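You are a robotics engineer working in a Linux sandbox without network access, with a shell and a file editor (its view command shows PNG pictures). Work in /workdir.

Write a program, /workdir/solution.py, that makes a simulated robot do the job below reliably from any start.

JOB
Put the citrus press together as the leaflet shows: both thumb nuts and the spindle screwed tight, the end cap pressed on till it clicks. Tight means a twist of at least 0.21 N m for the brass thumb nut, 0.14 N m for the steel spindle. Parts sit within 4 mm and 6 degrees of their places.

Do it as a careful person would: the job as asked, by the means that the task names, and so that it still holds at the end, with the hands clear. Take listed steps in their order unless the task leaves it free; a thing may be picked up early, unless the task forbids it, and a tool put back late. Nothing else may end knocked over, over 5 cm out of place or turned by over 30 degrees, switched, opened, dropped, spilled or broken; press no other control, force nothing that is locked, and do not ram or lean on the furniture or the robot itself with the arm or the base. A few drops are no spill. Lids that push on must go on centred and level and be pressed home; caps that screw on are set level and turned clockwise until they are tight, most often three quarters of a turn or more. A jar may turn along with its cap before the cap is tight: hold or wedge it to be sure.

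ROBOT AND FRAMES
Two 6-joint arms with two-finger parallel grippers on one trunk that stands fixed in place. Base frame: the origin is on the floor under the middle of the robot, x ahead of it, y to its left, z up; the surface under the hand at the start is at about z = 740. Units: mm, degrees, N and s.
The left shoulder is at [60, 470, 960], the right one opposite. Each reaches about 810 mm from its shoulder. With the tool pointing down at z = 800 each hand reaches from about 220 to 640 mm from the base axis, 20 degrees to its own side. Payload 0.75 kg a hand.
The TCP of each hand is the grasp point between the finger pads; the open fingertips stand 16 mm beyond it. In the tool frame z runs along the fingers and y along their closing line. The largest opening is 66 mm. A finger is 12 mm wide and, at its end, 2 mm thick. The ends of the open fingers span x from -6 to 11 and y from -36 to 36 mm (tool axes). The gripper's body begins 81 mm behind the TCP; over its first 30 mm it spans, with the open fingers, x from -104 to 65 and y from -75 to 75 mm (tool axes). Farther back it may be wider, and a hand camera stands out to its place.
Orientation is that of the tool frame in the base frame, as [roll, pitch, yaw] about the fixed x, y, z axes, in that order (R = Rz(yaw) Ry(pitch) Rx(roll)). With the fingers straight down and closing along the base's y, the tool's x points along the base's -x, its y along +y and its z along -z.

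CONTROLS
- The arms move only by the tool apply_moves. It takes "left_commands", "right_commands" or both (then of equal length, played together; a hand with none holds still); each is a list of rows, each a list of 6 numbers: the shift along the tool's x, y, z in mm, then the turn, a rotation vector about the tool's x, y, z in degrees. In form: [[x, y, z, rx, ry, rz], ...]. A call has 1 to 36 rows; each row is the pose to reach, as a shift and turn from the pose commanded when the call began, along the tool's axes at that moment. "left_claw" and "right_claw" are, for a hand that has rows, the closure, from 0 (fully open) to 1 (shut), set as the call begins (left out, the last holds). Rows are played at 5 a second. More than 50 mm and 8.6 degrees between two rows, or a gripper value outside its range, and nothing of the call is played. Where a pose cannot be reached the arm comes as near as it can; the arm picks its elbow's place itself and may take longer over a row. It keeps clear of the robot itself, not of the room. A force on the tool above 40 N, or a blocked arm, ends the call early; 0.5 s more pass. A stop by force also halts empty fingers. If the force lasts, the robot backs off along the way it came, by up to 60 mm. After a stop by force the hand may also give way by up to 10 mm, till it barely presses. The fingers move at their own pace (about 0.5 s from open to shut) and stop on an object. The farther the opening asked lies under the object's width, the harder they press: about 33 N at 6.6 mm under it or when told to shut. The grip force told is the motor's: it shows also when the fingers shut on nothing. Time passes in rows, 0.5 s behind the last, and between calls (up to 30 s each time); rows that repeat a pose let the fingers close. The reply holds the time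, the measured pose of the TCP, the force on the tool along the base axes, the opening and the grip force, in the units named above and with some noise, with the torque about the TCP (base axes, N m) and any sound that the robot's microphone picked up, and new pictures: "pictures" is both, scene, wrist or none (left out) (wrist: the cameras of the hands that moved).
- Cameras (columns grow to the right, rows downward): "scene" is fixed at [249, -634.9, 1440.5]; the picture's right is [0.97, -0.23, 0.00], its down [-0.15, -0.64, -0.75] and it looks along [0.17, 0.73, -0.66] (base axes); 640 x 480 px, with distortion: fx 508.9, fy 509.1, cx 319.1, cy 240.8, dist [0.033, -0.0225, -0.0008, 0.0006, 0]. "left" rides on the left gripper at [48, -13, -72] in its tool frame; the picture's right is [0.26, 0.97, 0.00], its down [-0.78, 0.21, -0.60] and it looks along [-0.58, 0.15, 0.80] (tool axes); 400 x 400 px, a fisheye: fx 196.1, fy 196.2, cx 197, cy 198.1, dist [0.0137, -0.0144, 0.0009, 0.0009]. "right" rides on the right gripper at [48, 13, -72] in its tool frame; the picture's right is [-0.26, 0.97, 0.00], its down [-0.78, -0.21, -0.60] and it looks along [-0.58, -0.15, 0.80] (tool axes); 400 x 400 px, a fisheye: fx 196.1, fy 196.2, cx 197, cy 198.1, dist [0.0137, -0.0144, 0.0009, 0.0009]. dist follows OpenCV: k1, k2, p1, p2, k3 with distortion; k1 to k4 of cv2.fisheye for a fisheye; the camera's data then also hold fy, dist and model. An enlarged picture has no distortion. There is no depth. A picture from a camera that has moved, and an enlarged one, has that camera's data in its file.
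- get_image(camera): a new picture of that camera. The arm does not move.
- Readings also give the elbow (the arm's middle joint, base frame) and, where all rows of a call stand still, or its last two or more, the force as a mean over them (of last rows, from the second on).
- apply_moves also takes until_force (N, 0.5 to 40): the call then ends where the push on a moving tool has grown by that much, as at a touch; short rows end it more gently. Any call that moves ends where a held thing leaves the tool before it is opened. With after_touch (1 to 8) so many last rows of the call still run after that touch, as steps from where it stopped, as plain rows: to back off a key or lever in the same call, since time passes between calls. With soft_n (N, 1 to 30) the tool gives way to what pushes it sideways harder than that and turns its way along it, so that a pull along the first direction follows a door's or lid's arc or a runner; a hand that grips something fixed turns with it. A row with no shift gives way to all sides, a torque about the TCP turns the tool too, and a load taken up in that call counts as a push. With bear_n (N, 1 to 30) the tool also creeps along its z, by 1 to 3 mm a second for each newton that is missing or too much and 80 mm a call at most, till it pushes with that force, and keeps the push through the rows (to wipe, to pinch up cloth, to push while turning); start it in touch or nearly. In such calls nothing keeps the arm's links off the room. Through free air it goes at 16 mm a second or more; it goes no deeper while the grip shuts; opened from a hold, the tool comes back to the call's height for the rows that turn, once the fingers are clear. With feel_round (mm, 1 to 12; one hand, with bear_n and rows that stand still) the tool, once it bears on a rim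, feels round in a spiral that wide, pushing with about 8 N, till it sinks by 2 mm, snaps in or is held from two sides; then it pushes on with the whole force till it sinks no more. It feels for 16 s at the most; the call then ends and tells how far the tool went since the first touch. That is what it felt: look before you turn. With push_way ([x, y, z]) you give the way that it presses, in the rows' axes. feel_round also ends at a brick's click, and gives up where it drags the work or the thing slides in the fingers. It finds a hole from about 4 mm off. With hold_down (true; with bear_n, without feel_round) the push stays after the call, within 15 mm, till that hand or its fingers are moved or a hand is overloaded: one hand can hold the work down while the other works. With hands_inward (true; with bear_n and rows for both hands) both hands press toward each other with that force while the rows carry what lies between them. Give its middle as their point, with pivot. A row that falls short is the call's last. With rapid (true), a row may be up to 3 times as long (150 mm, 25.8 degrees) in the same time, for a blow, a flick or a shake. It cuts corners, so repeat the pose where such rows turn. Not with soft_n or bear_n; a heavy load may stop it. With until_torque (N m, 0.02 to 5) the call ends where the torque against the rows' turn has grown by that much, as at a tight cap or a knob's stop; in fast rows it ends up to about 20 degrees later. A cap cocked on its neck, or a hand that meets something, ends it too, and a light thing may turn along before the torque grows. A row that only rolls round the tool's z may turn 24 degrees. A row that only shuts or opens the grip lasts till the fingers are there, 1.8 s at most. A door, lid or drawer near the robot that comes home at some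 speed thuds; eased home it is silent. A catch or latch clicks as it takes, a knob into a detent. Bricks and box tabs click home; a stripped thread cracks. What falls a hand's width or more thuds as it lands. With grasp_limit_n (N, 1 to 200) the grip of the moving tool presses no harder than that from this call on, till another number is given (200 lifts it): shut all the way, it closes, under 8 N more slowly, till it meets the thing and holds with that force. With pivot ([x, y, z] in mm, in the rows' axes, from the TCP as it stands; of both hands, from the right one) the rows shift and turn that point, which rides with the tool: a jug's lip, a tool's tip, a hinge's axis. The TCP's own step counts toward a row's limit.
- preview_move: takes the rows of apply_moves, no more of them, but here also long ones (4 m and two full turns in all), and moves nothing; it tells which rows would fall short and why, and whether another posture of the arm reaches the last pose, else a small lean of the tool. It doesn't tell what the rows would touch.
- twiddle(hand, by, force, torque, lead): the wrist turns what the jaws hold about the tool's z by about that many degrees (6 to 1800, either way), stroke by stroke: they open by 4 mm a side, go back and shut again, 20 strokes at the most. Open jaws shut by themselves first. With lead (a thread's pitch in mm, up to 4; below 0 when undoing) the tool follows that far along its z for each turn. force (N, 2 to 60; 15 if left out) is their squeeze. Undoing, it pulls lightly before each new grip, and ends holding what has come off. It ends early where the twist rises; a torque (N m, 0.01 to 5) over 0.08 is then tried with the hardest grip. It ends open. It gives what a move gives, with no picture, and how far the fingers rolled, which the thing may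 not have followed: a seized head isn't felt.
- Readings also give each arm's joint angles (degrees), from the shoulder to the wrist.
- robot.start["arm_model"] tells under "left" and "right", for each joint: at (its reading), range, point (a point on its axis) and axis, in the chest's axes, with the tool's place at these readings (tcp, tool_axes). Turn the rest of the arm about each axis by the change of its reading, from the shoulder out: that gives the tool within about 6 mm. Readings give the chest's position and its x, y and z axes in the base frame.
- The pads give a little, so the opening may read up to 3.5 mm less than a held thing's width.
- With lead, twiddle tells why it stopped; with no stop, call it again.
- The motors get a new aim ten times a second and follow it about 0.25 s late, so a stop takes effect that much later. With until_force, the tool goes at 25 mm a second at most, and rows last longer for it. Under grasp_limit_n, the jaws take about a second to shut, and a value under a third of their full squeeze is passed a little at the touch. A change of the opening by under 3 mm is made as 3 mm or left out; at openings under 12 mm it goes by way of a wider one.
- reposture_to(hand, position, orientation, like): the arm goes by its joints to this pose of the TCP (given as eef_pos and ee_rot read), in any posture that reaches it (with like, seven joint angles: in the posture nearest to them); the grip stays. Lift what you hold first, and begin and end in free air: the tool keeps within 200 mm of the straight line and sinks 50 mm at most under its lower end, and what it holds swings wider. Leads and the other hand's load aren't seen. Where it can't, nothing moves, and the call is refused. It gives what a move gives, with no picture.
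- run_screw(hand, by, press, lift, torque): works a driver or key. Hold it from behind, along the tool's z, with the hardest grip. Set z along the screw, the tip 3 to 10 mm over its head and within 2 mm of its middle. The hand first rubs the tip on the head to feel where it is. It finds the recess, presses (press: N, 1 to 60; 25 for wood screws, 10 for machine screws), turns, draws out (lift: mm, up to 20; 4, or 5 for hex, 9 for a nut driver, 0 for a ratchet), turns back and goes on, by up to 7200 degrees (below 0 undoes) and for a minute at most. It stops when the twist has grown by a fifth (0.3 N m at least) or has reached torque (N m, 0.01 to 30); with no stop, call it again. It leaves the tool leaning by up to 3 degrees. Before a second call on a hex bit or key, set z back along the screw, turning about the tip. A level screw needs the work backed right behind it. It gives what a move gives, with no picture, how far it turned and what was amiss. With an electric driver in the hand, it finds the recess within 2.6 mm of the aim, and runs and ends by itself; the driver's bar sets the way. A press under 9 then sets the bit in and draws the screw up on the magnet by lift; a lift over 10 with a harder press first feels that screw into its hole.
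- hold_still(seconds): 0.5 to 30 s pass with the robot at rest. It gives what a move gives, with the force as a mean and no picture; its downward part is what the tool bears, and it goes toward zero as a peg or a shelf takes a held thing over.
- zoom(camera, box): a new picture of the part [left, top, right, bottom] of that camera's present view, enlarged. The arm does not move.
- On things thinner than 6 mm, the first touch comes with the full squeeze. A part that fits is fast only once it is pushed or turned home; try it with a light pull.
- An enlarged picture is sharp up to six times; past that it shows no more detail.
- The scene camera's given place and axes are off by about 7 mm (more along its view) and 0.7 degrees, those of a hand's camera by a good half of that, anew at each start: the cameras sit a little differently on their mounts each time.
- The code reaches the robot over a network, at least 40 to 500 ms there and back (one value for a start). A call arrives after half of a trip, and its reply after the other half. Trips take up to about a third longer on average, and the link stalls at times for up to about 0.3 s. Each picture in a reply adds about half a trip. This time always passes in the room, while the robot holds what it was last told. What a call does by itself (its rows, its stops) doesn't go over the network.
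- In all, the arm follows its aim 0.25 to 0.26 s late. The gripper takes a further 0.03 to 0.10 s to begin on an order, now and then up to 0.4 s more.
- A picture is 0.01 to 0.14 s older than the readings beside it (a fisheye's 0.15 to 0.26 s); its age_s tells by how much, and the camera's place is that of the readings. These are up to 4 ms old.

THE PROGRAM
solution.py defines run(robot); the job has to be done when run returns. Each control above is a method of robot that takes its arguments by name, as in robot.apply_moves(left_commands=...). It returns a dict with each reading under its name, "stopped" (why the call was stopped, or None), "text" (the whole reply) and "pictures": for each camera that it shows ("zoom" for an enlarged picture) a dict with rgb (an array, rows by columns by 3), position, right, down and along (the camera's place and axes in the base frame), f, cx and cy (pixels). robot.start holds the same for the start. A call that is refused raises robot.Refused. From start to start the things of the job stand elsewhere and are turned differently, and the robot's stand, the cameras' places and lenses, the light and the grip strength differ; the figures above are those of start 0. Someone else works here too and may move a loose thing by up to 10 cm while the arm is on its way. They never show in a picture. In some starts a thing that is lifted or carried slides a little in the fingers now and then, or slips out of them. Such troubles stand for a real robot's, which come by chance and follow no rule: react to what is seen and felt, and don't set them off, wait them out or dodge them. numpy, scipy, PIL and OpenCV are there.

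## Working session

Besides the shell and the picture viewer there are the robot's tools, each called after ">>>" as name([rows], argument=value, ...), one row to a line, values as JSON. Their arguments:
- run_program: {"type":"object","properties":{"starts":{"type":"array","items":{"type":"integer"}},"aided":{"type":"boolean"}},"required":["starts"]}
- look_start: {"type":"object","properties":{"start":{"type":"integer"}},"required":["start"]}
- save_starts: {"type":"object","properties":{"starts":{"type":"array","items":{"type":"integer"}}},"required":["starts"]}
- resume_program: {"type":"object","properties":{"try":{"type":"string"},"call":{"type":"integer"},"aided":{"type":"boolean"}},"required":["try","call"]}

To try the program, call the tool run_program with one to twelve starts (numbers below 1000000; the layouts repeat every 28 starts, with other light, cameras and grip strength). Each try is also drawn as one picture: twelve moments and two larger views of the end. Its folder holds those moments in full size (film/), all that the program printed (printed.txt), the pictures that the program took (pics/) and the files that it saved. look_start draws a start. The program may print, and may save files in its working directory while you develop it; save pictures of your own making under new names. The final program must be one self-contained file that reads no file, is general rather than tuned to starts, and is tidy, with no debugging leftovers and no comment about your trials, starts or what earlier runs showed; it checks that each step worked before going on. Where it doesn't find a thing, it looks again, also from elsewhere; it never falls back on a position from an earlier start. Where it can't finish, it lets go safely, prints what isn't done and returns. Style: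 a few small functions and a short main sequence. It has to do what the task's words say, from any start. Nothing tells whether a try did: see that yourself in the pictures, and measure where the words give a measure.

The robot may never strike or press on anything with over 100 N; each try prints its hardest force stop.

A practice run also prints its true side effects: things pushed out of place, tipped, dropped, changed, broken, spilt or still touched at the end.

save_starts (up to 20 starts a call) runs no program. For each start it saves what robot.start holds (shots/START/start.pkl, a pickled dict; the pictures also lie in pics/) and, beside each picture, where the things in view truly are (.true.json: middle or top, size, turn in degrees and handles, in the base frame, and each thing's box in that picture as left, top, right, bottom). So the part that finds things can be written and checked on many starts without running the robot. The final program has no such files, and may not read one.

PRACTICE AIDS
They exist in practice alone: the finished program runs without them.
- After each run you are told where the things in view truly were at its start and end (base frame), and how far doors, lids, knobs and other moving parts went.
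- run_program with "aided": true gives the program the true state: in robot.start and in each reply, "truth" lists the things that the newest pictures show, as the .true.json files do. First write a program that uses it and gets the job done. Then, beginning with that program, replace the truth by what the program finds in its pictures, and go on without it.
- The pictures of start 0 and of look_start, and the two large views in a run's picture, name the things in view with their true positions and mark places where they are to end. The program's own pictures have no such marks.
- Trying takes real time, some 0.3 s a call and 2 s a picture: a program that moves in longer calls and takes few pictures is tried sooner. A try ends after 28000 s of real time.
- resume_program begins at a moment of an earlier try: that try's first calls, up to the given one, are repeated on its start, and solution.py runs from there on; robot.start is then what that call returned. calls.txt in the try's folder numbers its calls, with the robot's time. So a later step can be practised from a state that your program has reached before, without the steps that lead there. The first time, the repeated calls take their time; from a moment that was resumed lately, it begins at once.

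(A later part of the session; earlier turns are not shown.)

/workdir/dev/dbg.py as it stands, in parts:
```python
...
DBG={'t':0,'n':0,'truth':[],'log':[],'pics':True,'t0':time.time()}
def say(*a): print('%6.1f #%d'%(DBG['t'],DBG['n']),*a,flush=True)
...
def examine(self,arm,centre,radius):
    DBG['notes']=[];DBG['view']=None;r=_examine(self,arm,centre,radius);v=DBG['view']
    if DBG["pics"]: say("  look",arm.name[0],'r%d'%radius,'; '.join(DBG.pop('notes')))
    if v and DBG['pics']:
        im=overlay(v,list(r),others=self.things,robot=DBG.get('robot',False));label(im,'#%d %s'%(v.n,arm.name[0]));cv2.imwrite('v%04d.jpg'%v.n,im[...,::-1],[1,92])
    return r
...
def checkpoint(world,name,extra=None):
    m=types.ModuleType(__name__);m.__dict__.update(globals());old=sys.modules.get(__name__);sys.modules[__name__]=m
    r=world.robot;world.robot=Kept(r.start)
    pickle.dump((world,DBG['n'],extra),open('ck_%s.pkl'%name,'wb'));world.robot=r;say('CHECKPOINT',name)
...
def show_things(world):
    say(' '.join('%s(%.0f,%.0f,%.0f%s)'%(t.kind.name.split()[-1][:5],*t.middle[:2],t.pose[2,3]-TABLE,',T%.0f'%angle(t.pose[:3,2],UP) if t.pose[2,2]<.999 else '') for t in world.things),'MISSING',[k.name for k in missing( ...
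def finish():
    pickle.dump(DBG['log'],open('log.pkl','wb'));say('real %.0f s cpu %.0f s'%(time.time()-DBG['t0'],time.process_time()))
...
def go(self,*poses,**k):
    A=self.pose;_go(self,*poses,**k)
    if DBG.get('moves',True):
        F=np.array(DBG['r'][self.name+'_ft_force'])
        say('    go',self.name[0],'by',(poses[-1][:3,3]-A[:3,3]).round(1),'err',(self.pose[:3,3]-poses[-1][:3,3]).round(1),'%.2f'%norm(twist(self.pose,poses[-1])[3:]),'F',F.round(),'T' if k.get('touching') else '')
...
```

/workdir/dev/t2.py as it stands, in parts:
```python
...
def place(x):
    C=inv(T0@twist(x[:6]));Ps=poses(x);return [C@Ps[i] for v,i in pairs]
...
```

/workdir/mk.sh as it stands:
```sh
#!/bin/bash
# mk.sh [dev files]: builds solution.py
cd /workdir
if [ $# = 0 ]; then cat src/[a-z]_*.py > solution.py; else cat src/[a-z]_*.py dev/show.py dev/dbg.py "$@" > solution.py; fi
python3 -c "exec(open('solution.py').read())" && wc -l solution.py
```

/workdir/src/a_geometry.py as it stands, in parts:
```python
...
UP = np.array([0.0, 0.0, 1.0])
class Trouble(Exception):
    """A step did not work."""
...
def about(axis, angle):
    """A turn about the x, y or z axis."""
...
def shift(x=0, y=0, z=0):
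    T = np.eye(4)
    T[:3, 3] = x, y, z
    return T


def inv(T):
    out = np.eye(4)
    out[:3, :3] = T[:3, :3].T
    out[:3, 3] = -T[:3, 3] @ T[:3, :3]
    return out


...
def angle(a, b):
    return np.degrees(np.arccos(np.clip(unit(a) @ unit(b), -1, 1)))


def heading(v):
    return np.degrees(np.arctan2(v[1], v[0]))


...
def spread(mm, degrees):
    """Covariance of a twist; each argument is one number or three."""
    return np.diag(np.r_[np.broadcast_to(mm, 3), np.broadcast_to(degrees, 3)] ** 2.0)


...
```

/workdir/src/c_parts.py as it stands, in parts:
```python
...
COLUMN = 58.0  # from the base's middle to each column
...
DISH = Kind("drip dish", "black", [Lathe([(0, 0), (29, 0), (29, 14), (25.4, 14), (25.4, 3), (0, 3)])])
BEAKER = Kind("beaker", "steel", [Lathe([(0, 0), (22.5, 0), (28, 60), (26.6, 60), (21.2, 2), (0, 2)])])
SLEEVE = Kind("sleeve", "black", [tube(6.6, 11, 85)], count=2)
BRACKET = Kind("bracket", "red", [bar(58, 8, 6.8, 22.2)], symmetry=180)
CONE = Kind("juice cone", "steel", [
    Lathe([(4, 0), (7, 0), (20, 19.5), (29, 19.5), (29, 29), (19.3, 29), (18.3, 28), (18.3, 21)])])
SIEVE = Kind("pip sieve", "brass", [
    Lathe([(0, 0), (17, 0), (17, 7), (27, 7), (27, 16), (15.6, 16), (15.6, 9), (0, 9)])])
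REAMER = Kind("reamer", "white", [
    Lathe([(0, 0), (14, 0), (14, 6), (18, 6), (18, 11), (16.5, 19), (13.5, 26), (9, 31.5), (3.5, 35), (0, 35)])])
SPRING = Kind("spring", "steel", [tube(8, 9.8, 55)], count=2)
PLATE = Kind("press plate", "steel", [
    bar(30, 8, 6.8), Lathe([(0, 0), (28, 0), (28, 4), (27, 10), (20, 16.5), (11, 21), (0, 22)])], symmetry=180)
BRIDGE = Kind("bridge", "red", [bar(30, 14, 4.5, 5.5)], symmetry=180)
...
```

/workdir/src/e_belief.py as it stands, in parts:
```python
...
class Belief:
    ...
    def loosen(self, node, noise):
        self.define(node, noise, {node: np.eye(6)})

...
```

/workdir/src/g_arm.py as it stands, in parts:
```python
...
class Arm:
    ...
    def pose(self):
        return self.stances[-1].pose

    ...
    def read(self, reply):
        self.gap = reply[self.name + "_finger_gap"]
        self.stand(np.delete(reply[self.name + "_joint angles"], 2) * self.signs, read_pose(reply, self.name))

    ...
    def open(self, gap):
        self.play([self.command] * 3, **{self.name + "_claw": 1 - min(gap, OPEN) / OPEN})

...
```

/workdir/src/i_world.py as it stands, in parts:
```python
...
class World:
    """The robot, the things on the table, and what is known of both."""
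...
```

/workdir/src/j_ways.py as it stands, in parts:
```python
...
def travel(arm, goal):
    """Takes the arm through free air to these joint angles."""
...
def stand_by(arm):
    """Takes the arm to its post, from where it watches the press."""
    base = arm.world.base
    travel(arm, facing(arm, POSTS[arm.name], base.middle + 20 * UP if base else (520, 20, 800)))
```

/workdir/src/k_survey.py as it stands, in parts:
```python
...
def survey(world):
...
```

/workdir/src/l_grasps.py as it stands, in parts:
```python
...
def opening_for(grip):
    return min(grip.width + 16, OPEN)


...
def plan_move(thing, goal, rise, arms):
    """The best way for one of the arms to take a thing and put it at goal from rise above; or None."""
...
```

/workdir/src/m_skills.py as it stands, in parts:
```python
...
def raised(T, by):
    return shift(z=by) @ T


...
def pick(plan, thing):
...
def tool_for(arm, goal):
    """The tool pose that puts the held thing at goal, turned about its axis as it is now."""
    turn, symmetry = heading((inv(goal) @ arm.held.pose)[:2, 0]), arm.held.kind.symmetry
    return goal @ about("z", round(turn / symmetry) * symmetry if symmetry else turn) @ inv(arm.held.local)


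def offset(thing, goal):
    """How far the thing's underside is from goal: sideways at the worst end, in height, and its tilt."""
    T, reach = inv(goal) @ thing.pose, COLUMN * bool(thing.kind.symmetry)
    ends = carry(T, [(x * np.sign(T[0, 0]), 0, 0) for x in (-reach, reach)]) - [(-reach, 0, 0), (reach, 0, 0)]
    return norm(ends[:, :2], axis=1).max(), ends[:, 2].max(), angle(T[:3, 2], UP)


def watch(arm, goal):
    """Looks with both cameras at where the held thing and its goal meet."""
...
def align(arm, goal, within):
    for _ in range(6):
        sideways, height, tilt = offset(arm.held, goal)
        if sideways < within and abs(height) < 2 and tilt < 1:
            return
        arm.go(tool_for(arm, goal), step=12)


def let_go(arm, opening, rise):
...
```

```bash
cd /workdir && cat src/g_*.py src/h_*.py src/i_*.py src/j_*.py
```

```text
# ---------------------------------------------------------------- the arms

STANCE_DOUBT = spread(0.7, 0.12)
SAG = 0.135  # a joint hangs this far below its command for each N m,
DRAG, DRAG_UNDER_LOAD = 0.1, 0.09  # and trails it by this much, and so much more for each N m


def read_pose(reply, name):
    turn = Rotation.from_euler("xyz", reply[name + "_ee_rot"], degrees=True).as_rotvec()
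    return pose(reply[name + "_eef_pos"], np.degrees(turn))


class Arm:
    """One arm. Its pose and joints are the true ones, as far as these are known."""

    def __init__(self, world, name):
        self.world, self.name, self.side = world, name, SIDES[name]
        belief, start = world.belief, world.robot.start
        self.signs = np.array([-self.side, 1, 1, -self.side, 1, -self.side])
        self.offsets = belief.define(JointErrors(), spread(3, 3))
        self.give = belief.define(JointErrors(), spread((0, 0.08, 0.08), 0))
        self.given_mount = inv(read_pose(start, name)) @ camera_pose(start["pictures"][name])
        self.mount = belief.define(Node(self.given_mount), spread(3, 0.4))
        self.wood = wood_tint([start["pictures"][name]["rgb"]])
        self.stances, self.held = [], None
        self.read(start)
        self.bias, self.trend, self.unsure = np.zeros((2, 6)), np.zeros(6), True
        self.command = self.command_for(self.joints)

    @property
    def other(self):
        return next(arm for arm in self.world.arms if arm is not self)

    @property
    def pose(self):
        return self.stances[-1].pose

    @property
    def joints(self):
        return self.stances[-1].joints

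    @property
    def reading(self):
        return self.stances[-1].reading

    def slopes(self):
        return self.stances[-1].slopes()

    def read(self, reply):
        self.gap = reply[self.name + "_finger_gap"]
        self.stand(np.delete(reply[self.name + "_joint angles"], 2) * self.signs, read_pose(reply, self.name))

    def stand(self, reading, read):
        """Starts a new stance where the tool has moved. Its error is like the last one's if that is near."""
        J = jacobian(self.side, reading) * np.repeat([1, 3], 3)[:, None]
        miss = twist(tool_at(self.side, reading), read) * np.repeat([1, 3], 3)
        reading = reading + np.linalg.solve(J.T @ J + 0.5 * np.eye(6), J.T @ miss)
        change = abs(reading - self.reading).max() if self.stances else np.inf
        if change > 0.02:
            kept, stance = np.exp(-change / 25), Stance(self, reading)
            slopes = {last: kept * np.eye(6) for last in self.stances[-1:]}
            for last in slopes:
                stance.correct(kept * twist(np.eye(4), last.local))
            self.stances.append(self.world.belief.define(stance, (1 - kept ** 2) * STANCE_DOUBT, slopes))
            for old in self.stances[:-1]:
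                if not old.looked or old in self.stances[:-10]:
                    self.stances.remove(old)
                    self.world.belief.forget(old)

    def command_for(self, q):
        """The command that should bring the joints to q, moving the way they last did."""
        weight = weight_on_joints(q)
        lag = self.trend * (DRAG + DRAG_UNDER_LOAD * abs(weight)) + self.bias[0] + self.trend * self.bias[1]
        return q - self.offsets.value - (self.give.value + SAG) * weight + lag

    def act(self, control, command=None, **arguments):
        """Calls a control that leaves this command standing; without one it has to be guessed."""
        reply = self.world.call(control, **arguments)
        if command is None or reply["stopped"]:
            self.trend, self.unsure = np.zeros(6), True
            command = self.command_for(self.joints)
        self.command = command
        return reply

    def play(self, commands, **options):
        """Plays commanded joint angles as rows."""
        start, rows = tool_at(self.side, self.command), []
        for k, q in enumerate(commands, 1):
            rows.append(twist(start, tool_at(self.side, q)).tolist())
            if k == len(commands) or len(rows) == 36 or norm(rows[-1][3:]) > 110:
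                if self.act("apply_moves", q, **{self.name + "_commands": rows}, **options)["stopped"]:
                    raise Trouble(f"the {self.name} arm ran into something")
                start, rows = tool_at(self.side, q), []

    def follow(self, path, touching=False):
        """Moves through these joint angles. In free air it learns from what it falls short."""
        commands = []
        for before, q in itertools.pairwise([self.joints] + path):
            self.trend = np.clip(self.trend + 3 * (q - before) / (DRAG + DRAG_UNDER_LOAD * abs(weight_on_joints(q))), -1, 1)
            commands.append(self.command_for(q))
        self.play(commands + commands[-1:])
        if abs(path[-1] - self.joints).max() > 20:
            self.act("hold_still", seconds=0.5)
            raise Trouble(f"the {self.name} arm went another way")
        if not touching:
            self.bias = np.clip(self.bias + np.outer((0.4, 0.2), path[-1] - self.joints) * [np.ones(6), self.trend], -1, 1)

    def go(self, *poses, step=20, touching=False):
        """Moves the tool in straight lines through these poses."""
        path = [self.joints]
        for T in poses:
            leg = straight(self.side, path[-1], T @ inv(self.stances[-1].local), step)
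            if leg is None:
                raise Trouble(f"the {self.name} arm cannot go there in a straight line")
            path += leg
        self.follow(path[1:], touching)

    def make_sure(self):
        """In free air: sets a command that was only guessed."""
        if self.unsure:
            T, like = tool_at(self.side, self.command), np.insert(self.command * self.signs, 2, 0)
            turn = Rotation.from_matrix(T[:3, :3]).as_euler("xyz", degrees=True)
            with contextlib.suppress(Trouble):
                self.act("reposture_to", self.command, hand=self.name, position=T[:3, 3].tolist(),
                         orientation=turn.tolist(), like=like.tolist())
                self.unsure = False

    def open(self, gap):
        self.play([self.command] * 3, **{self.name + "_claw": 1 - min(gap, OPEN) / OPEN})

    def zoom(self, points):
        """A view of these points; None if they lie outside the camera's picture."""
        whole = self.world.robot.start["pictures"][self.name]
        size = np.array(np.shape(whole["rgb"])[1::-1])
        pixels = whole_view_pixels(whole, carry(inv(Camera(self).pose), points))
        low, high = np.clip(pixels.min(0), 0, size), np.clip(pixels.max(0), 0, size)
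        if min(high - low) < 8:
            return None
        half = size * np.clip(max((high - low) / size), 1 / 6, 0.6) / 2
        middle = np.clip((low + high) / 2, half + 10, size - half - 10)
        reply = self.world.robot.zoom(camera=self.name, box=[int(v) for v in (*(middle - half), *(middle + half))])
        picture = reply["pictures"]["zoom"]
        self.stand(self.reading, camera_pose(picture) @ inv(self.given_mount))
        return View(picture, self)



# ---------------------------------------------------------------- searching the table

CELL = 3.0
WHOLE_TABLE = np.array([[200.0, -560.0], [800.0, 560.0]])


def colour_map(views, colour, area, height):
    """Seen from above: how much each cell of the area has that colour at that height."""
    xs, ys = (np.arange(a, b, CELL) for a, b in area.T)
    cells = grid(xs, ys, [TABLE + height])
    total, weight = np.zeros(len(cells)), np.full(len(cells), 0.1)
    for view in views:
        tint, shown = view.tints_at(cells)
        steep = unit(view.camera.pose[:3, 3] - cells[shown])[:, 2] ** 2
        total[shown] += steep * likeness(colour, tint)
        weight[shown] += steep
    return np.float32(total / weight).reshape(len(xs), len(ys))


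def footprint(kind, T):
    """A filter that answers to the part's outline from above and against what lies round it."""
    spots = np.round(carry(T, kind.skin)[:, :2] / CELL).astype(int)
    half = abs(spots).max() + 4
    inside = np.zeros((2 * half + 1, 2 * half + 1), np.float32)
    inside[tuple((spots + half).T)] = 1
    inside = cv2.morphologyEx(inside, cv2.MORPH_CLOSE, None)
    around = cv2.dilate(inside, None, iterations=3) - cv2.dilate(inside, None)
    return inside / inside.sum() - 0.7 * around / around.sum()


def yaws_of(kind, rest):
    return np.arange(0, kind.symmetry or (1 if abs(rest[2, 2]) > 0.99 else 360), 12 if kind.symmetry else 20)


def colour_hints(kind, rest, views, area, taken):
    """Likely places of a part by its colour alone: (strength, x and y, yaw)."""
    top = min(carry(rest, kind.solids[0].skin(10))[:, 2].max(), 60)
    evidence = colour_map(views, kind.colour, area, top if kind.symmetry else 0.75 * top)
    yaws = yaws_of(kind, rest)
    answers = np.array([cv2.filter2D(evidence, -1, footprint(kind, about("z", yaw) @ rest)) for yaw in yaws])
    best, hints = answers.max(0), []
    places = grid(*[np.arange(n) for n in best.shape]) * CELL + area[0]
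    merit = best.ravel() * ~taken(places)
    while len(hints) < 3 + 2 * kind.count and merit.max() > max([0.06] + [0.3 * hint[0] for hint in hints]):
        k = merit.argmax()
        hints.append((merit[k], places[k], yaws[answers.reshape(len(yaws), -1)[:, k].argmax()]))
        merit[norm(places - places[k], axis=1) < 12 + kind.radius / 3] = 0
    return hints


def edge_vote(kind, T, views, others, lifts=(0,)):
    """Shifts a part about T to where the views show most of its edges: (merit, pose)."""
    steps = np.arange(-1, 1.01, 1.5 / (9 + kind.radius / 6)) * (9 + kind.radius / 6)
    offsets, middle = grid(steps, steps, lifts), carry(T, kind.bounds.middle)
    total, count = np.zeros((len(steps), len(steps), len(lifts))), 30
    for view in views:
        back = inv(view.camera.pose)
        here = view.project(carry(back, middle))
        if (abs(here - view.size / 2) > view.size / 2 + 0.5 * kind.radius * view.focal / carry(back, middle)[2]).any():
            continue
        edges = view.edges_of(kind, back @ T, others, gap=4 + kind.radius / 12)
        if len(edges):
            pixels, normals = view.trace(back @ T, edges)
            slid = view.project(carry(back, middle + offsets)) - here
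            votes = view.edginess(pixels + slid[:, None], normals).sum(1).reshape(total.shape)
            total += (votes + maximum_filter(votes, (3, 3, 1))) / 2
            count += len(edges)
    return total.max() / count, shift(*offsets[total.argmax()]) @ T


def candidates(kind, views, area, others, odd=False):
    """Poses where the views may show a part, as (merit, pose), best first. With odd it may
    also have fallen over or lie on something."""
    def taken(places):
        points = np.c_[places, np.full(len(places), TABLE)]
        near = [(thing.kind.bounds.beyond(carry(inv(thing.pose), points + [0, 0, thing.middle[2] - TABLE])) < 0).all(1)
                for thing in others if not odd or thing.kind.colour == kind.colour]
        return np.any(near + [np.zeros(len(places), bool)], 0)

    found = []
    for rest in kind.rests()[:None if odd else 1 + (kind is SPINDLE)]:
        for strength, place, yaw in colour_hints(kind, rest, views, area, taken):
            def vote(place, yaw, lifts=(0,)):
                T = shift(*place, TABLE) @ about("z", yaw) @ rest
                return (*edge_vote(kind, T, views, others, lifts), yaw)

            yaws = yaw + np.arange(0, kind.symmetry, 90) if kind.symmetry else yaws_of(kind, rest)
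            lifts = np.arange(0, 20, 2.5) if odd and len(yaws) == 1 else (0,)
            best = max((vote(place, yaw, lifts) for yaw in yaws), key=lambda v: v[0])
            for step in (6, 3, 1.5) if len(yaws) > 1 else ():
                place = carry(best[1], kind.bounds.middle)[:2]
                best = max([best, vote(place, best[2] - step), vote(place, best[2] + step)], key=lambda v: v[0])
            found.append((best[0] + 0.25 * min(strength, 0.6), best[1]))
    return sorted(found, key=lambda v: -v[0])


# ---------------------------------------------------------------- looking

BALL = np.vstack([np.eye(3), -np.eye(3), unit(grid(*[[-1.0, 1.0]] * 3))])


class World:
    """The robot, the things on the table, and what is known of both."""

    def __init__(self, robot):
        self.robot, self.belief, self.things, self.base = robot, Belief(), [], None
        self.table = self.belief.define(Node(shift(z=TABLE)), spread((0, 0, 0.2), (0.02, 0.02, 0)))
        self.arms = [Arm(self, name) for name in SIDES]

    def call(self, control, **arguments):
        try:
            reply = getattr(self.robot, control)(**arguments)
        except self.robot.Refused as refusal:
            raise Trouble(f"{control} was refused: {refusal}") from refusal
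        for arm in self.arms:
            arm.read(reply)
        return reply

    def settle(self, thing, T, mm=2.0, degrees=2.0):
        """Notes that a thing lies at about T. If that is upright on the table, it stands flat on it."""
        flat = T[2, 2] > 0.995 and abs(T[2, 3] - TABLE) < 2
        if flat:
            T = shift(*T[:2, 3], TABLE) @ about("z", heading(T[:2, 0]))
        thing.parent, thing.local = self.table, shift(z=-TABLE) @ T
        noise = spread((mm, mm, 0.1), (0.1, 0.1, degrees)) if flat else spread(mm, 2 * degrees)
        self.belief.define(thing, about_point(noise, shift(*thing.kind.bounds.middle)))
        if thing not in self.things:
            self.things.append(thing)

    def sight(self, view, thing, extra=spread(0.3, 0.3)):
        expected, slopes = relative(view.camera, thing)
        others = [other for other in self.things if other is not thing]
        return fit(view, thing.kind, expected, 2 * self.belief.doubt(slopes) + extra, others)

    def refine(self, view, thing):
        """Corrects the belief by the thing's edges in this view. Tells whether they were found;
        None if too little of it shows to tell."""
        seen = self.sight(view, thing)
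        if seen is None:
            return None
        if seen.found < 0.45 or seen.surprise > 5:
            return False
        self.belief.measure(view.camera, thing, seen.pose, seen.weight, seen.pull)
        return True

    def examine(self, arm, centre, radius):
        """Looks at a spot and refines all that shows there: {thing: whether it was found}."""
        view = arm.zoom(centre + radius * BALL)
        near = [thing for thing in self.things
                if thing.kind.bounds.beyond(carry(inv(thing.pose), centre)).max() < 1.3 * radius]
        return {thing: self.refine(view, thing) for thing in near} if view else {}


# ---------------------------------------------------------------- ways through the room

MARGINS = [1, 1, 5, 5, 5, 4, 15, 15, 10, 3]  # for the arm's pieces, and for what it holds
POSTS = {"left": (330, 370, 1070), "right": (330, -210, 1070)}


class Room:
    """What one arm has to keep clear of just now."""

    def __init__(self, arm, ignored=None):
        self.arm = arm
        things = [thing for thing in arm.world.things if thing not in (arm.held, ignored)]
        self.clouds = [(carry(thing.pose, thing.kind.skin), 0) for thing in things]
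        self.clouds += [(carry(thing.pose, solid.skin(5)), 5) for thing in things if thing.kind is BASE
                        for solid in BASE.solids[1:]]
        self.clouds += [(carry(T, hull.skin), 25) for T, hull in arm_pieces(-arm.side, arm.other.joints, OPEN)]
        self.middles = np.array([(cloud.min(0) + cloud.max(0)) / 2 for cloud, _ in self.clouds])
        self.radii = np.array([norm(np.ptp(cloud, axis=0)) / 2 + berth for cloud, berth in self.clouds])
        self.leaflet = max([680] + [thing.middle[0] + thing.kind.radius + 10 for thing in arm.world.things])

    def gaps(self, q, opening):
        """What is left, beyond the margins, between each piece of the arm and all that is near it."""
        pieces, held, gaps = arm_pieces(self.arm.side, q, opening), self.arm.held, []
        pieces += [(pieces[0][0] @ held.local, held.kind.bounds)] if held else []
        for (T, hull), margin in zip(pieces, MARGINS):
            corners, back = carry(T, hull.corners), inv(T)
            heights = corners[:, 2] - TABLE
            found = [heights.min(), self.leaflet - (corners[:, 0] - 0.45 * heights).max(),
                     PLATFORM.beyond(corners).max(1).min()]
            apart = norm(self.middles - carry(T, hull.middle), axis=1) - self.radii - hull.radius
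            for cloud, berth in itertools.compress(self.clouds, apart < 30):
                found.append(hull.beyond(carry(back, cloud)).max(1).min() - berth)
            gaps += [gap - margin for gap in found]
        return np.array(gaps)


def routes(start, end):
    """Ever more roundabout ways between two sets of joint angles."""
    yield [start, end]
    chance = np.random.default_rng(0)
    for lift in (10, 20, 35):
        raised = [q - [0, min(lift, q[1] + 90), 0, 0, 0, 0] for q in (start, end)]
        yield from ([start, *via, end] for via in (raised[:1], raised[1:], raised))
    for _ in range(30):
        via = (start + end) / 2 + chance.uniform(-1, 1, 6) * [35, 25, 25, 50, 40, 50] - [0, 20, 0, 0, 0, 0]
        yield [start, np.clip(via, JOINT_RANGE[0] + 15, JOINT_RANGE[1] - 15), end]


def travel(arm, goal):
    """Takes the arm through free air to these joint angles."""
    if abs(goal - arm.joints).max() < 2:
        return
    room = Room(arm)
    at_ends = min(room.gaps(q, arm.gap).min() for q in (arm.joints, goal))
    for least in (min(20, at_ends - 2), min(5, at_ends - 2)):
        for route in routes(arm.joints, goal):
            path = sweep(arm.side, route)
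            if all(room.gaps(q, arm.gap).min() >= least for q in path):
                arm.follow(path)
                return arm.make_sure()
    raise Trouble(f"no free way for the {arm.name} arm")


def facing(arm, place, target, spins=(0, 180)):
    """The easiest joint angles that turn the camera on the target, with the hand at place."""
    poses = [pointing(place, target, spin) @ about("y", 18) for spin in spins]
    return max((q for T in poses for q in postures(arm.side, T)), key=lambda q: min(ease(q), 35) - 0.1 * norm(q[3:]))


def stand_by(arm):
    """Takes the arm to its post, from where it watches the press."""
    base = arm.world.base
    travel(arm, facing(arm, POSTS[arm.name], base.middle + 20 * UP if base else (520, 20, 800)))
```

```bash
cd /workdir && cat src/k_*.py src/l_*.py src/m_*.py; cat dev/dbg.py dev/x2.py dev/lib.py dev/show.py
```

```text
# ---------------------------------------------------------------- getting to know the table

# Where the left hand looks from; the right hand's places are their mirror images.
OUTLOOKS = [((380, 120, 1090), -20, 5), ((540, 110, 1070), -35, 25), ((570, 330, 1090), -10, 15), ((340, 330, 1120), 0, 0)]
BASE_LOOKS = [((330, 130, 1070), 80), ((380, 260, 1050), 170), ((450, 300, 1060), -70)]
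TILE = 200


def tiles(arm, area):
    """Views of those squares of the area that lie well before the arm's camera."""
    counts = np.ceil(np.ptp(area, axis=0) / TILE).astype(int)
    half, views = np.ptp(area, axis=0) / counts / 2, []
    eye, ahead = Camera(arm).pose[:3, 3], Camera(arm).pose[:3, 2] + arm.pose[:3, 2]
    for middle in grid(*[np.linspace(a + h, b - h, n) for (a, b), h, n in zip(area.T, half, counts)], [TABLE]):
        if angle(middle - eye, ahead) < 40 and norm(middle - eye) < 580:
            views.append(arm.zoom(middle + grid(*[(-h - 15, h + 15) for h in half], (0, 50))))
    return [view for view in views if view]


def fit_freely(view, T):
    """A fit of the base near T, where the camera's own pose is off by some degrees."""
    seen, guess = None, inv(view.camera.pose) @ T
    for degrees in (4, 2, 0.7):
        seen = fit(view, BASE, guess, about_point(spread(10, degrees), inv(guess)), [])
        guess = seen.pose if seen else guess
    return seen


def lock_on(arm):
    """Finds the base with this arm's camera, and so ties the camera to it. Tells whether it did."""
    world = arm.world
    for _, T in candidates(BASE, tiles(arm, WHOLE_TABLE), WHOLE_TABLE, [])[:3]:
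        view = arm.zoom(carry(T, 1.15 * BASE.bounds.corners))
        seen = view and fit_freely(view, T)
        if seen and seen.found > 0.55 and seen.count > 150:
            if world.base is None:
                world.base = Thing(BASE)
                world.settle(world.base, T, 30, 10)
            half_turn = about("z", 180 * (world.base.pose[:3, 0] @ T[:3, 0] < 0))
            weight = transfer(half_turn) @ seen.weight @ transfer(half_turn)
            world.belief.measure(view.camera, world.base, seen.pose @ half_turn, weight)
            return True
    return False


def calibrate(arm):
    """Looks at the base from all round. Gives the views of the table taken on the way."""
    world, mirror, views, locked = arm.world, np.array([1, arm.side, 1]), [], False
    for place, yaw, tilt in OUTLOOKS:
        travel(arm, postures(arm.side, leaning(place * mirror, yaw * arm.side, tilt))[0])
        locked = locked or lock_on(arm)
        if locked:
            world.examine(arm, world.base.middle, 130)
        views += tiles(arm, WHOLE_TABLE)
    if not locked:
        raise Trouble("the base was not found")
    for place, spin in BASE_LOOKS:
        travel(arm, facing(arm, place * mirror, world.base.middle, [spin * arm.side]))
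        world.examine(arm, world.base.middle, 130)
    arm.wood = wood_tint([view.image for view in views])
    stand_by(arm)
    return views


def missing(world):
    kinds = [thing.kind for thing in world.things]
    return [kind for kind in LOOSE for _ in range(kind.count - kinds.count(kind))]


def search(world, views, area):
    """Adds to the known things those missing ones that the views show in the area."""
    for odd in (False, True):
        for kind in missing(world):
            merit, T = (candidates(kind, views, area, world.things, odd) + [(0, None)])[0]
            if merit > 0.38:
                thing = Thing(kind)
                world.settle(thing, T)
                for view in sorted(views, key=lambda view: view.off_middle(thing.middle))[:3]:
                    world.refine(view, thing)


def survey(world):
    for arm in world.arms:
        arm.follow(sweep(arm.side, [arm.joints, arm.joints - [0, 12, 0, 0, 0, 0]]))
    for arm in world.arms:
        stand_by(arm)
    search(world, [view for arm in world.arms for view in calibrate(arm)], WHOLE_TABLE)


# ---------------------------------------------------------------- choosing a grasp

# A way to hold a part: its width there, how far down the fingers may reach, the tilts of the
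# tool in order of preference, and how far from the middle.
Grip = namedtuple("Grip", "width low tilts off", defaults=[0])
GRIPS = {DISH: [Grip(58, 6.5, (0, 25, 35))], BEAKER: [Grip(56, 46, (0, 25, 35, 50))],
         SLEEVE: [Grip(22, 60, (0, 35, 55, 62))], CONE: [Grip(58, 21, (0, 25, 35, 45))],
         BRACKET: [Grip(58, 1.5, (0,)), Grip(58, 1.5, (25, 33), 35), Grip(58, 1.5, (25, 33), 48)],
         SIEVE: [Grip(54, 8.5, (0, 25, 35))], REAMER: [Grip(36, 7.5, (0, 25, 35))],
         SPRING: [Grip(19.6, 36, (0, 35, 55))], PLATE: [Grip(56, 1.5, (0, 25))], BRIDGE: [Grip(30, 2.5, (0, 25))],
         NUT: [Grip(29.4, 6, (0, 25, 38))], SPINDLE: [Grip(26, 29, (0, 25, 40, 55))],
         WHEEL: [Grip(54.8, 2, (0, 25, 35))], CAP: [Grip(20, 2.5, (0, 25, 35, 50))]}
PAD = shift(2, 0, 11)  # the spot of the tool that comes on the part's axis
HOVER = 90

Visit = namedtuple("Visit", "cost frame above")
Plan = namedtuple("Plan", "cost arm grip hold pick place")


def holds(kind):
    """The tool's poses on a part, as (cost, grip, pose)."""
    for rank, grip in enumerate(GRIPS[kind]):
        for tilt, spin in itertools.product(grip.tilts, (0, 180)):
            if tilt or not spin:
                T = leaning((-grip.off, 0, 0), 0, tilt, spin) @ inv(PAD if tilt else shift(z=11))
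                lowest = carry(T, finger(1, grip.width).corners)[:, 2].min()
                yield rank / 2 + tilt / 30, grip, shift(z=grip.low - lowest) @ T


def opening_for(grip):
    return min(grip.width + 16, OPEN)


def turns_of(kind, T):
    """The frames that leave a part at T as it is."""
    first = 0 if kind.symmetry else heading(UP @ T[:3, :3] + [1e-3, 0, 0])
    return [T @ about("z", first + turn) for turn in range(0, 360, kind.symmetry or 15)]


def best_visit(room, frames, hold, opening, rise):
    """Of the part's frames, the one on which the hand can best come straight down by rise."""
    side, options, best = room.arm.side, [], None
    for frame in frames:
        for q in postures(side, frame @ hold):
            path = ease(q) > 0 and straight(side, q, shift(z=rise) @ frame @ hold, 25)
            worst = min(map(ease, [q] + path)) if path else 0
            if worst > 4:
                options.append((2 * ramp(worst, 30, 0) ** 2 + norm(q[3:]) / 300, frame, [q] + path))
    for cost, frame, path in sorted(options, key=lambda option: option[0]):
        if best and cost > best.cost:
            break
        crowding = 0
        for q in path:
            gaps = room.gaps(q, opening)
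            crowding = max(crowding, (ramp(gaps, 12, 0) ** 2).sum() + 100 * (gaps.min() < 0))
            if crowding > 100:
                break
        if crowding < 100 and (best is None or cost + crowding / 2 < best.cost):
            best = Visit(cost + crowding / 2, frame, path[-1])
    return best


def plan_move(thing, goal, rise, arms):
    """The best way for one of the arms to take a thing and put it at goal from rise above; or None."""
    plans = []
    for arm in arms:
        here, there = Room(arm), Room(arm, thing)
        for cost, grip, hold in holds(thing.kind):
            opening = opening_for(grip)
            place = best_visit(there, turns_of(thing.kind, goal), hold, opening, rise)
            pick = place and best_visit(here, turns_of(thing.kind, thing.pose), hold, opening, HOVER)
            if pick:
                plans.append(Plan(cost + pick.cost + place.cost, arm, grip, hold, pick, place))
    return min(plans, key=lambda plan: plan.cost, default=None)


# ---------------------------------------------------------------- taking and putting down

def raised(T, by):
    return shift(z=by) @ T


def steer(arm, T, within=1.0, step=20):
    """Brings the tool to T, with a few corrections if need be."""
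    for _ in range(5):
        miss = twist(arm.pose, T)
        if norm(miss[:3]) < within and norm(miss[3:]) < within:
            return
        arm.go(T, step=step)


def confirm(arm, thing):
    if not arm.world.examine(arm, thing.middle, thing.kind.bounds.radius + 8).get(thing):
        raise Trouble(f"the {thing.kind.name} is not where it was")


def grasp(arm, thing, grip, hold):
    """Shuts the fingers on a thing, which centres it between them."""
    off = twist(thing.pose @ hold, arm.pose) * [1, 0, 1, 0, 1, 0]
    arm.play([arm.command] * 4, **{arm.name + "_claw": 1})
    if not -5 < arm.gap - grip.width < 2:
        raise Trouble(f"the fingers shut to {arm.gap} mm on the {thing.kind.name}")
    arm.held, thing.parent, thing.local = thing, arm, inv(moved(hold, off))
    arm.world.belief.define(thing, about_point(spread((1, 0.3, 1), (1, 4, 1)), hold @ PAD))


def pick(plan, thing):
    arm, hold = plan.arm, inv(thing.pose) @ plan.pick.frame @ plan.hold
    travel(arm, plan.pick.above)
    arm.open(opening_for(plan.grip))
    confirm(arm, thing)
    top = carry(thing.pose, thing.kind.skin)[:, 2].max()
    clear = top + 22 + 4 - (thing.pose @ hold)[2, 3]
    arm.go(raised(thing.pose @ hold, clear))
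    confirm(arm, thing)
    steer(arm, raised(thing.pose @ hold, clear), 2)
    steer(arm, thing.pose @ hold, 1.2, step=8)
    grasp(arm, thing, plan.grip, hold)
    arm.go(raised(arm.pose, 15), step=6)
    arm.go(raised(arm.pose, HOVER - 15))
    confirm(arm, thing)


def tool_for(arm, goal):
    """The tool pose that puts the held thing at goal, turned about its axis as it is now."""
    turn, symmetry = heading((inv(goal) @ arm.held.pose)[:2, 0]), arm.held.kind.symmetry
    return goal @ about("z", round(turn / symmetry) * symmetry if symmetry else turn) @ inv(arm.held.local)


def offset(thing, goal):
    """How far the thing's underside is from goal: sideways at the worst end, in height, and its tilt."""
    T, reach = inv(goal) @ thing.pose, COLUMN * bool(thing.kind.symmetry)
    ends = carry(T, [(x * np.sign(T[0, 0]), 0, 0) for x in (-reach, reach)]) - [(-reach, 0, 0), (reach, 0, 0)]
    return norm(ends[:, :2], axis=1).max(), ends[:, 2].max(), angle(T[:3, 2], UP)


def watch(arm, goal):
    """Looks with both cameras at where the held thing and its goal meet."""
    world, thing = arm.world, arm.held
    world.belief.loosen(thing, about_point(spread((0.3, 0.05, 0.3), (0.1, 0.7, 0.1)), inv(thing.local) @ PAD))
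    ends, radius = ((-COLUMN, COLUMN), 32) if thing.kind.symmetry else ((0,), max(thing.kind.radius + 10, 30))
    found = [world.examine(each, carry(thing.pose, (x, 0, 5)), radius).get(thing)
             for each in (arm.other, arm) for x in ends]
    if not any(found):
        raise Trouble(f"the {thing.kind.name} is not in the hand")


def align(arm, goal, within):
    for _ in range(6):
        sideways, height, tilt = offset(arm.held, goal)
        if sideways < within and abs(height) < 2 and tilt < 1:
            return
        arm.go(tool_for(arm, goal), step=12)


def let_go(arm, opening, rise):
    thing, world = arm.held, arm.world
    world.belief.attach(thing, world.base, spread(1, 1.5))
    arm.held = None
    arm.open(opening)
    arm.go(raised(arm.pose, min(25, rise)), step=8)
    arm.go(raised(arm.pose, rise - 25))


import pickle,time,os,sys,base64,zlib,traceback
np.set_printoptions(precision=2,suppress=True,linewidth=200)
DBG={'t':0,'n':0,'truth':[],'log':[],'pics':True,'t0':time.time()}
def say(*a): print('%6.1f #%d'%(DBG['t'],DBG['n']),*a,flush=True)
_call=World.call
def call(self,control,**k):
    before=[(a.command.copy(),a.reading.copy()) for a in self.arms]
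    r=_call(self,control,**k);DBG['n']+=1;DBG['t']=r['time_s'];DBG['r']=r
    DBG['log'].append((control,k,before,{x:y for x,y in r.items() if x not in('pictures','truth')},DBG['n']))
    if r['stopped']: say(control,'STOPPED',r['stopped'])
    if r.get('sound') or 'ound' in r['text']: say('SOUND',[l for l in r['text'].split('\n') if 'ound' in l])
    return r
World.call=call
_zoom=Arm.zoom
def zoom(self,points):
    v=_zoom(self,points)
    if v: DBG['n']+=1;v.n=DBG['n'];DBG['view']=v
    return v
Arm.zoom=zoom
_sight=World.sight
def sight(self,view,thing,*a):
    s=_sight(self,view,thing,*a);DBG['seen']=s;return s
World.sight=sight
_refine=World.refine
def refine(self,view,thing):
    P=thing.pose;ok=_refine(self,view,thing);s=DBG['seen']
    if s and 'notes' in DBG: DBG['notes'].append('%s%s %.2f n%d s%.1f'%('' if ok else 'X ',thing.kind.name.split()[-1],s.found,s.count,s.surprise))
    return ok
World.refine=refine
_examine=World.examine
def examine(self,arm,centre,radius):
    DBG['notes']=[];DBG['view']=None;r=_examine(self,arm,centre,radius);v=DBG['view']
    if DBG["pics"]: say("  look",arm.name[0],'r%d'%radius,'; '.join(DBG.pop('notes')))
    if v and DBG['pics']:
        im=overlay(v,list(r),others=self.things,robot=DBG.get('robot',False));label(im,'#%d %s'%(v.n,arm.name[0]));cv2.imwrite('v%04d.jpg'%v.n,im[...,::-1],[1,92])
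    return r
World.examine=examine
import types
def checkpoint(world,name,extra=None):
    m=types.ModuleType(__name__);m.__dict__.update(globals());old=sys.modules.get(__name__);sys.modules[__name__]=m
    r=world.robot;world.robot=Kept(r.start)
    pickle.dump((world,DBG['n'],extra),open('ck_%s.pkl'%name,'wb'));world.robot=r;say('CHECKPOINT',name)
class Kept:
    def __init__(s,start): s.start=start
class Unp(pickle.Unpickler):
    def find_class(s,m,n): return globals()[n] if m in('<run_path>','__main__') else super().find_class(m,n)
class Resumed:
    def __init__(s,robot,start): s.robot=robot;s.start=start
    def __getattr__(s,k): return getattr(s.robot,k)
def restore(robot,path):
    world,n,extra=Unp(open(path,'rb')).load()
    if robot: world.robot=Resumed(robot,world.robot.start)
    DBG['n']=n;return world
Kind.__reduce__=lambda s:(kind_named,(s.name,))
def kind_named(n): return [k for k in LOOSE+[BASE] if k.name==n][0]
def show_things(world):
    say(' '.join('%s(%.0f,%.0f,%.0f%s)'%(t.kind.name.split()[-1][:5],*t.middle[:2],t.pose[2,3]-TABLE,',T%.0f'%angle(t.pose[:3,2],UP) if t.pose[2,2]<.999 else '') for t in world.things),'MISSING',[k.name for k in missing(world)])
def finish():
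    pickle.dump(DBG['log'],open('log.pkl','wb'));say('real %.0f s cpu %.0f s'%(time.time()-DBG['t0'],time.process_time()))
_follow=Arm.follow
def follow(self,path,touching=False):
    _follow(self,path,touching)
    if len(path)>14 and DBG.get('moves',True): say('    follow',self.name[0],len(path),'to',path[-1].round(),'dq',(self.joints-path[-1]).round(1))
Arm.follow=follow
_go=Arm.go
def go(self,*poses,**k):
    A=self.pose;_go(self,*poses,**k)
    if DBG.get('moves',True):
        F=np.array(DBG['r'][self.name+'_ft_force'])
        say('    go',self.name[0],'by',(poses[-1][:3,3]-A[:3,3]).round(1),'err',(self.pose[:3,3]-poses[-1][:3,3]).round(1),'%.2f'%norm(twist(self.pose,poses[-1])[3:]),'F',F.round(),'T' if k.get('touching') else '')
Arm.go=go
STEPS = [(DISH, 0, 15,[20]), (BEAKER, 0, 18,[29]), (SLEEVE, -COLUMN, 20,[235,206.5]), (SLEEVE, COLUMN, 20,[235,206.5]), (BRACKET, 0, 105,[235,206.5]), (CONE, 0, 93.5,[108]), (SIEVE, 0, 115.5,[122.5]), (REAMER, 0, 125.5,[131.5]), (SPRING, -COLUMN, 113,[235,206.5]),(SPRING, COLUMN, 113,[235,206.5]), (PLATE, 0, 168,[235,206.5]), (BRIDGE, 0, 206.5,[235])]
def rep(thing,goal,m): say(m,thing.kind.name,'offset',np.array(offset(thing,goal)),(inv(goal)@thing.pose)[:3,3])
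def step(world,k,x,z,gates):
    base=world.base;at=lambda h:base.pose@shift(x,0,h);rise=max(260-z,50)
    plans=[(plan_move(t,at(z),rise,world.arms),t) for t in world.things if t.kind is k and t.parent is not base]
    plans=[p for p in plans if p[0]]
    if not plans: say('NO PLAN',k.name);return
    plan,thing=min(plans,key=lambda p:p[0].cost);arm=plan.arm
    say('STEP',k.name,arm.name,'cost %.1f tilt %.0f off %d'%(plan.cost,angle(plan.hold[:3,2],-UP),plan.grip.off))
    pick(plan,thing);say('held gap',arm.gap)
    travel(arm,plan.place.above)
    for g in gates:
        arm.go(tool_for(arm,at(g+7)),step=12 if g<235 else 20)
        watch(arm,at(g));align(arm,at(g+4),.6);rep(thing,at(g),'before gate')
        arm.go(tool_for(arm,at(max(g-7,z-2))),step=3,touching=True);rep(thing,at(g),'after gate')
        watch(arm,at(g));rep(thing,at(g),'seen')
        if offset(thing,at(g))[1]>-2.5: raise Trouble('blocked')
    if offset(thing,at(z))[1]>12: arm.go(tool_for(arm,at(z+6)),step=12,touching=True)
    arm.go(tool_for(arm,at(z-3)),step=3,touching=True);watch(arm,at(z));rep(thing,at(z),'seat')
    let_go(arm,opening_for(plan.grip),rise);stand_by(arm)
    for a in world.arms: world.examine(a,thing.middle,thing.kind.bounds.radius+10)
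    rep(thing,at(z),'DONE')
def run(robot):
    world=World(robot)
    try:
        survey(world);show_things(world);checkpoint(world,'survey')
        for i,s in enumerate(STEPS[:3]): step(world,*s);checkpoint(world,str(i))
    except Exception: traceback.print_exc(file=sys.stdout)
    finish()
import glob,pickle,time,sys,os
exec(''.join(open(f).read() for f in sorted(glob.glob('/workdir/src/[a-y]_*.py'))))
exec(open('/workdir/dev/show.py').read())
np.set_printoptions(precision=2,suppress=True,linewidth=200)
class Fake:
    def __init__(s,start): s.start=start
NAMES={'press base':BASE,'black drip dish':DISH,'juice beaker':BEAKER,'wide red bracket':BRACKET,'juice cone':CONE,'brass pip sieve':SIEVE,'ribbed reamer':REAMER,'black sleeve':SLEEVE,'return spring':SPRING,'domed press plate':PLATE,'narrow red bridge':BRIDGE,'black handwheel':WHEEL,'brass thumb nut':NUT,'steel spindle':SPINDLE}
def truth(s):
    import json
    T={}
    for c in ['scene','left','right']:
        for t in json.load(open(f'/workdir/shots/{s%28}/pics/000_{c}.true.json'))['things']: T[(t['name'],tuple(t['centre']))]=t
    return [(NAMES[t['name']],shift(*t['centre'][:2],t['foot_top_z'][0])@about('z',t['yaw'])) for t in T.values() if t['name'] in NAMES]
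exec(open('/workdir/dev/dbg.py').read().split('import types')[1].split('def show_things')[0].split('def checkpoint')[0]+'class Kept'+open('/workdir/dev/dbg.py').read().split('class Kept')[1].split('def show_things')[0]);DBG={}
def overlay(view,things,scale=1,robot=False,others=None,col=(0,255,0),im=None):
    if im is None: im=cv2.resize(np.uint8(np.clip(view.image,0,255)),None,fx=scale,fy=scale,interpolation=cv2.INTER_CUBIC)
    C=inv(view.camera.pose)
    for t in things:
        E=view.edges_of(t.kind,C@t.pose,[o for o in (others or things) if o is not t],3)
        for a in view.project(carry(C@t.pose,E[:,:3])): im[int((a[1]+.5)*scale),int((a[0]+.5)*scale)]=col
    if robot:
        for T,h in view.robot_pieces():
            on=abs(h.beyond(h.corners))<.01
            for i,j in itertools.combinations(range(len(h.corners)),2):
                if (on[i]&on[j]).sum()>=2:
                    P=carry(C@T,segment(h.corners[i],h.corners[j],1.)[:,:3]);u=view.project(P[P[:,2]>5])
                    for a in u[view.shows(u)]: im[int((a[1]+.5)*scale),int((a[0]+.5)*scale)]=(0,255,255)
    return im
def sheet(ims,cols,out,cell=None):
    if cell: ims=[cv2.resize(i,None,fx=cell/max(i.shape[:2]),fy=cell/max(i.shape[:2]),interpolation=cv2.INTER_AREA) if max(i.shape[:2])!=cell else i for i in ims]
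    h=max(i.shape[0] for i in ims);w=max(i.shape[1] for i in ims);R=(len(ims)+cols-1)//cols
    S=np.zeros((h*R,w*cols,3),np.uint8)
    for k,i in enumerate(ims): S[k//cols*h:k//cols*h+i.shape[0],k%cols*w:k%cols*w+i.shape[1]]=i
    cv2.imwrite(out,S[...,::-1])
def label(im,text,y=16):
    cv2.putText(im,text,(4,y),0,.5,(0,0,0),3);cv2.putText(im,text,(4,y),0,.5,(255,255,255),1);return im
```

```bash
cd /workdir && ls start0/pics shots/1 shots/1/pics runs/010_start1 | head -120; ls v pics | head -80
```

```text
runs/010_start1:
calls.txt
ck_0.pkl
ck_1.pkl
ck_survey.pkl
film
film.png
log.pkl
pics
printed.txt
solution.py
v0036.jpg
v0044.jpg
v0052.jpg
v0061.jpg
v0064.jpg
v0067.jpg
v0080.jpg
v0091.jpg
v0099.jpg
v0107.jpg
v0116.jpg
v0119.jpg
v0122.jpg
v0128.jpg
v0130.jpg
v0137.jpg
v0145.jpg
v0146.jpg
v0150.jpg
v0151.jpg
v0153.jpg
v0154.jpg
v0162.jpg
v0163.jpg
v0167.jpg
v0169.jpg
v0174.jpg
v0180.jpg
v0181.jpg
v0189.jpg
v0190.jpg
v0192.jpg
v0193.jpg
v0199.jpg
v0200.jpg
v0204.jpg
v0206.jpg
v0213.jpg

shots/1:
pics
start.pkl

shots/1/pics:
000_left.json
000_left.png
000_left.true.json
000_right.json
000_right.png
000_right.true.json
000_scene.json
000_scene.png
000_scene.true.json

start0/pics:
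000_left.json
000_left.png
000_right.json
000_right.png
000_scene.json
000_scene.png
pics:

v:
a.png
b.png
c.png
cal1.pkl
poses0.pkl
poses1.pkl
```

View /workdir/start0/pics/000_scene.png

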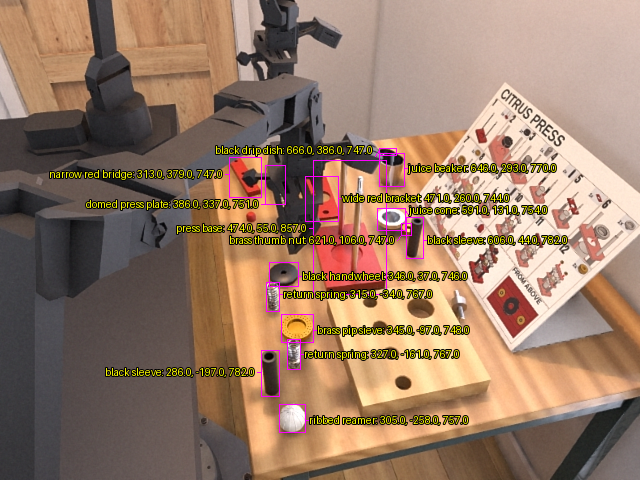

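```bash
cd /workdir && sed -i 's/^STANCE_DOUBT = spread(0.7, 0.12)/STANCE_DOUBT = spread(1.1, 0.2)/' src/g_arm.py && python3 - <<'E'
s=open('dev/dbg.py').read()
s=s.replace("def say(*a): print('%6.1f #%d'%(DBG['t'],DBG['n']),*a,flush=True)","def say(*a):\n    with open('dbg.txt','a') as f: print('%6.1f #%d'%(DBG['t'],DBG['n']),*a,file=f)")
open('dev/dbg.py','w').write(s)
E
cat > dev/x2.py <<'E'
STEPS = [(DISH, 0, 15,[20]), (BEAKER, 0, 18,[29]), (SLEEVE, -COLUMN, 20,[235,206.5]), (SLEEVE, COLUMN, 20,[235,206.5]), (BRACKET, 0, 105,[235,206.5]), (CONE, 0, 93.5,[108]), (SIEVE, 0, 115.5,[122.5]), (REAMER, 0, 125.5,[131.5]), (SPRING, -COLUMN, 113,[235,206.5]),(SPRING, COLUMN, 113,[235,206.5]), (PLATE, 0, 168,[235,206.5]), (BRIDGE, 0, 206.5,[235])]
def rep(thing,goal,m): say(m,thing.kind.name,'offset',np.array(offset(thing,goal)),(inv(goal)@thing.pose)[:3,3])
def wiggle(arm,goal,radius):
    poses=[]
    for k in range(1,25):
        a=k*np.pi/4;r=radius*min(k/12,1,(24-k)/3)
        poses.append(tool_for(arm,goal@shift(r*np.cos(a),r*np.sin(a))@about('z',r*np.sin(a*0.37)*bool(arm.held.kind.symmetry))))
    arm.go(*poses,step=8,touching=True)
def step(world,k,x,z,gates):
    base=world.base;at=lambda h:base.pose@shift(x,0,h);rise=max(260-z,50)
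    plans=[(plan_move(t,at(z),rise,world.arms),t) for t in world.things if t.kind is k and t.parent is not base]
    plans=[p for p in plans if p[0]]
    if not plans: say('NO PLAN',k.name);raise Trouble('no plan')
    plan,thing=min(plans,key=lambda p:p[0].cost);arm=plan.arm
    say('STEP',k.name,arm.name,'cost %.1f tilt %.0f off %d'%(plan.cost,angle(plan.hold[:3,2],-UP),plan.grip.off))
    pick(plan,thing);say('held gap',arm.gap)
    travel(arm,plan.place.above)
    for g in gates:
        arm.go(tool_for(arm,at(g+7)),step=12 if g<235 else 20,touching=g!=gates[0])
        for attempt in range(4):
            watch(arm,at(g));align(arm,at(g+4),.6);rep(thing,at(g),'before gate')
            deep=max(g-7,z-2)
            arm.go(tool_for(arm,at(deep)),step=3,touching=True);rep(thing,at(g),'after gate')
            if offset(thing,at(g))[1]>-2.5:
                wiggle(arm,at(deep),2+attempt/2);rep(thing,at(g),'after WIGGLE')
            watch(arm,at(g));rep(thing,at(g),'seen')
            if offset(thing,at(g))[1]<-2.5: break
            arm.go(raised(arm.pose,5),step=3,touching=True)
        else: raise Trouble('blocked')
    if offset(thing,at(z))[1]>12: arm.go(tool_for(arm,at(z+6)),step=12,touching=True)
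    arm.go(tool_for(arm,at(z-3)),step=3,touching=True);watch(arm,at(z));rep(thing,at(z),'seat')
    let_go(arm,opening_for(plan.grip),rise);stand_by(arm)
    world.belief.loosen(base,spread((1,1,0),(0,0,.5)))
    for a in world.arms: world.examine(a,base.middle,130)
    for a in world.arms: world.examine(a,thing.middle,thing.kind.bounds.radius+10)
    rep(thing,at(z),'DONE');say('base',base.pose[:3,3],heading(base.pose[:2,0]))
def run(robot):
    world=World(robot)
    try:
        survey(world);show_things(world);checkpoint(world,'survey')
        for i,s in enumerate(STEPS): step(world,*s);checkpoint(world,str(i))
    except Exception: say(traceback.format_exc())
    finish()
E
./mk.sh dev/x2.py
```

```text
1521 solution.py
```

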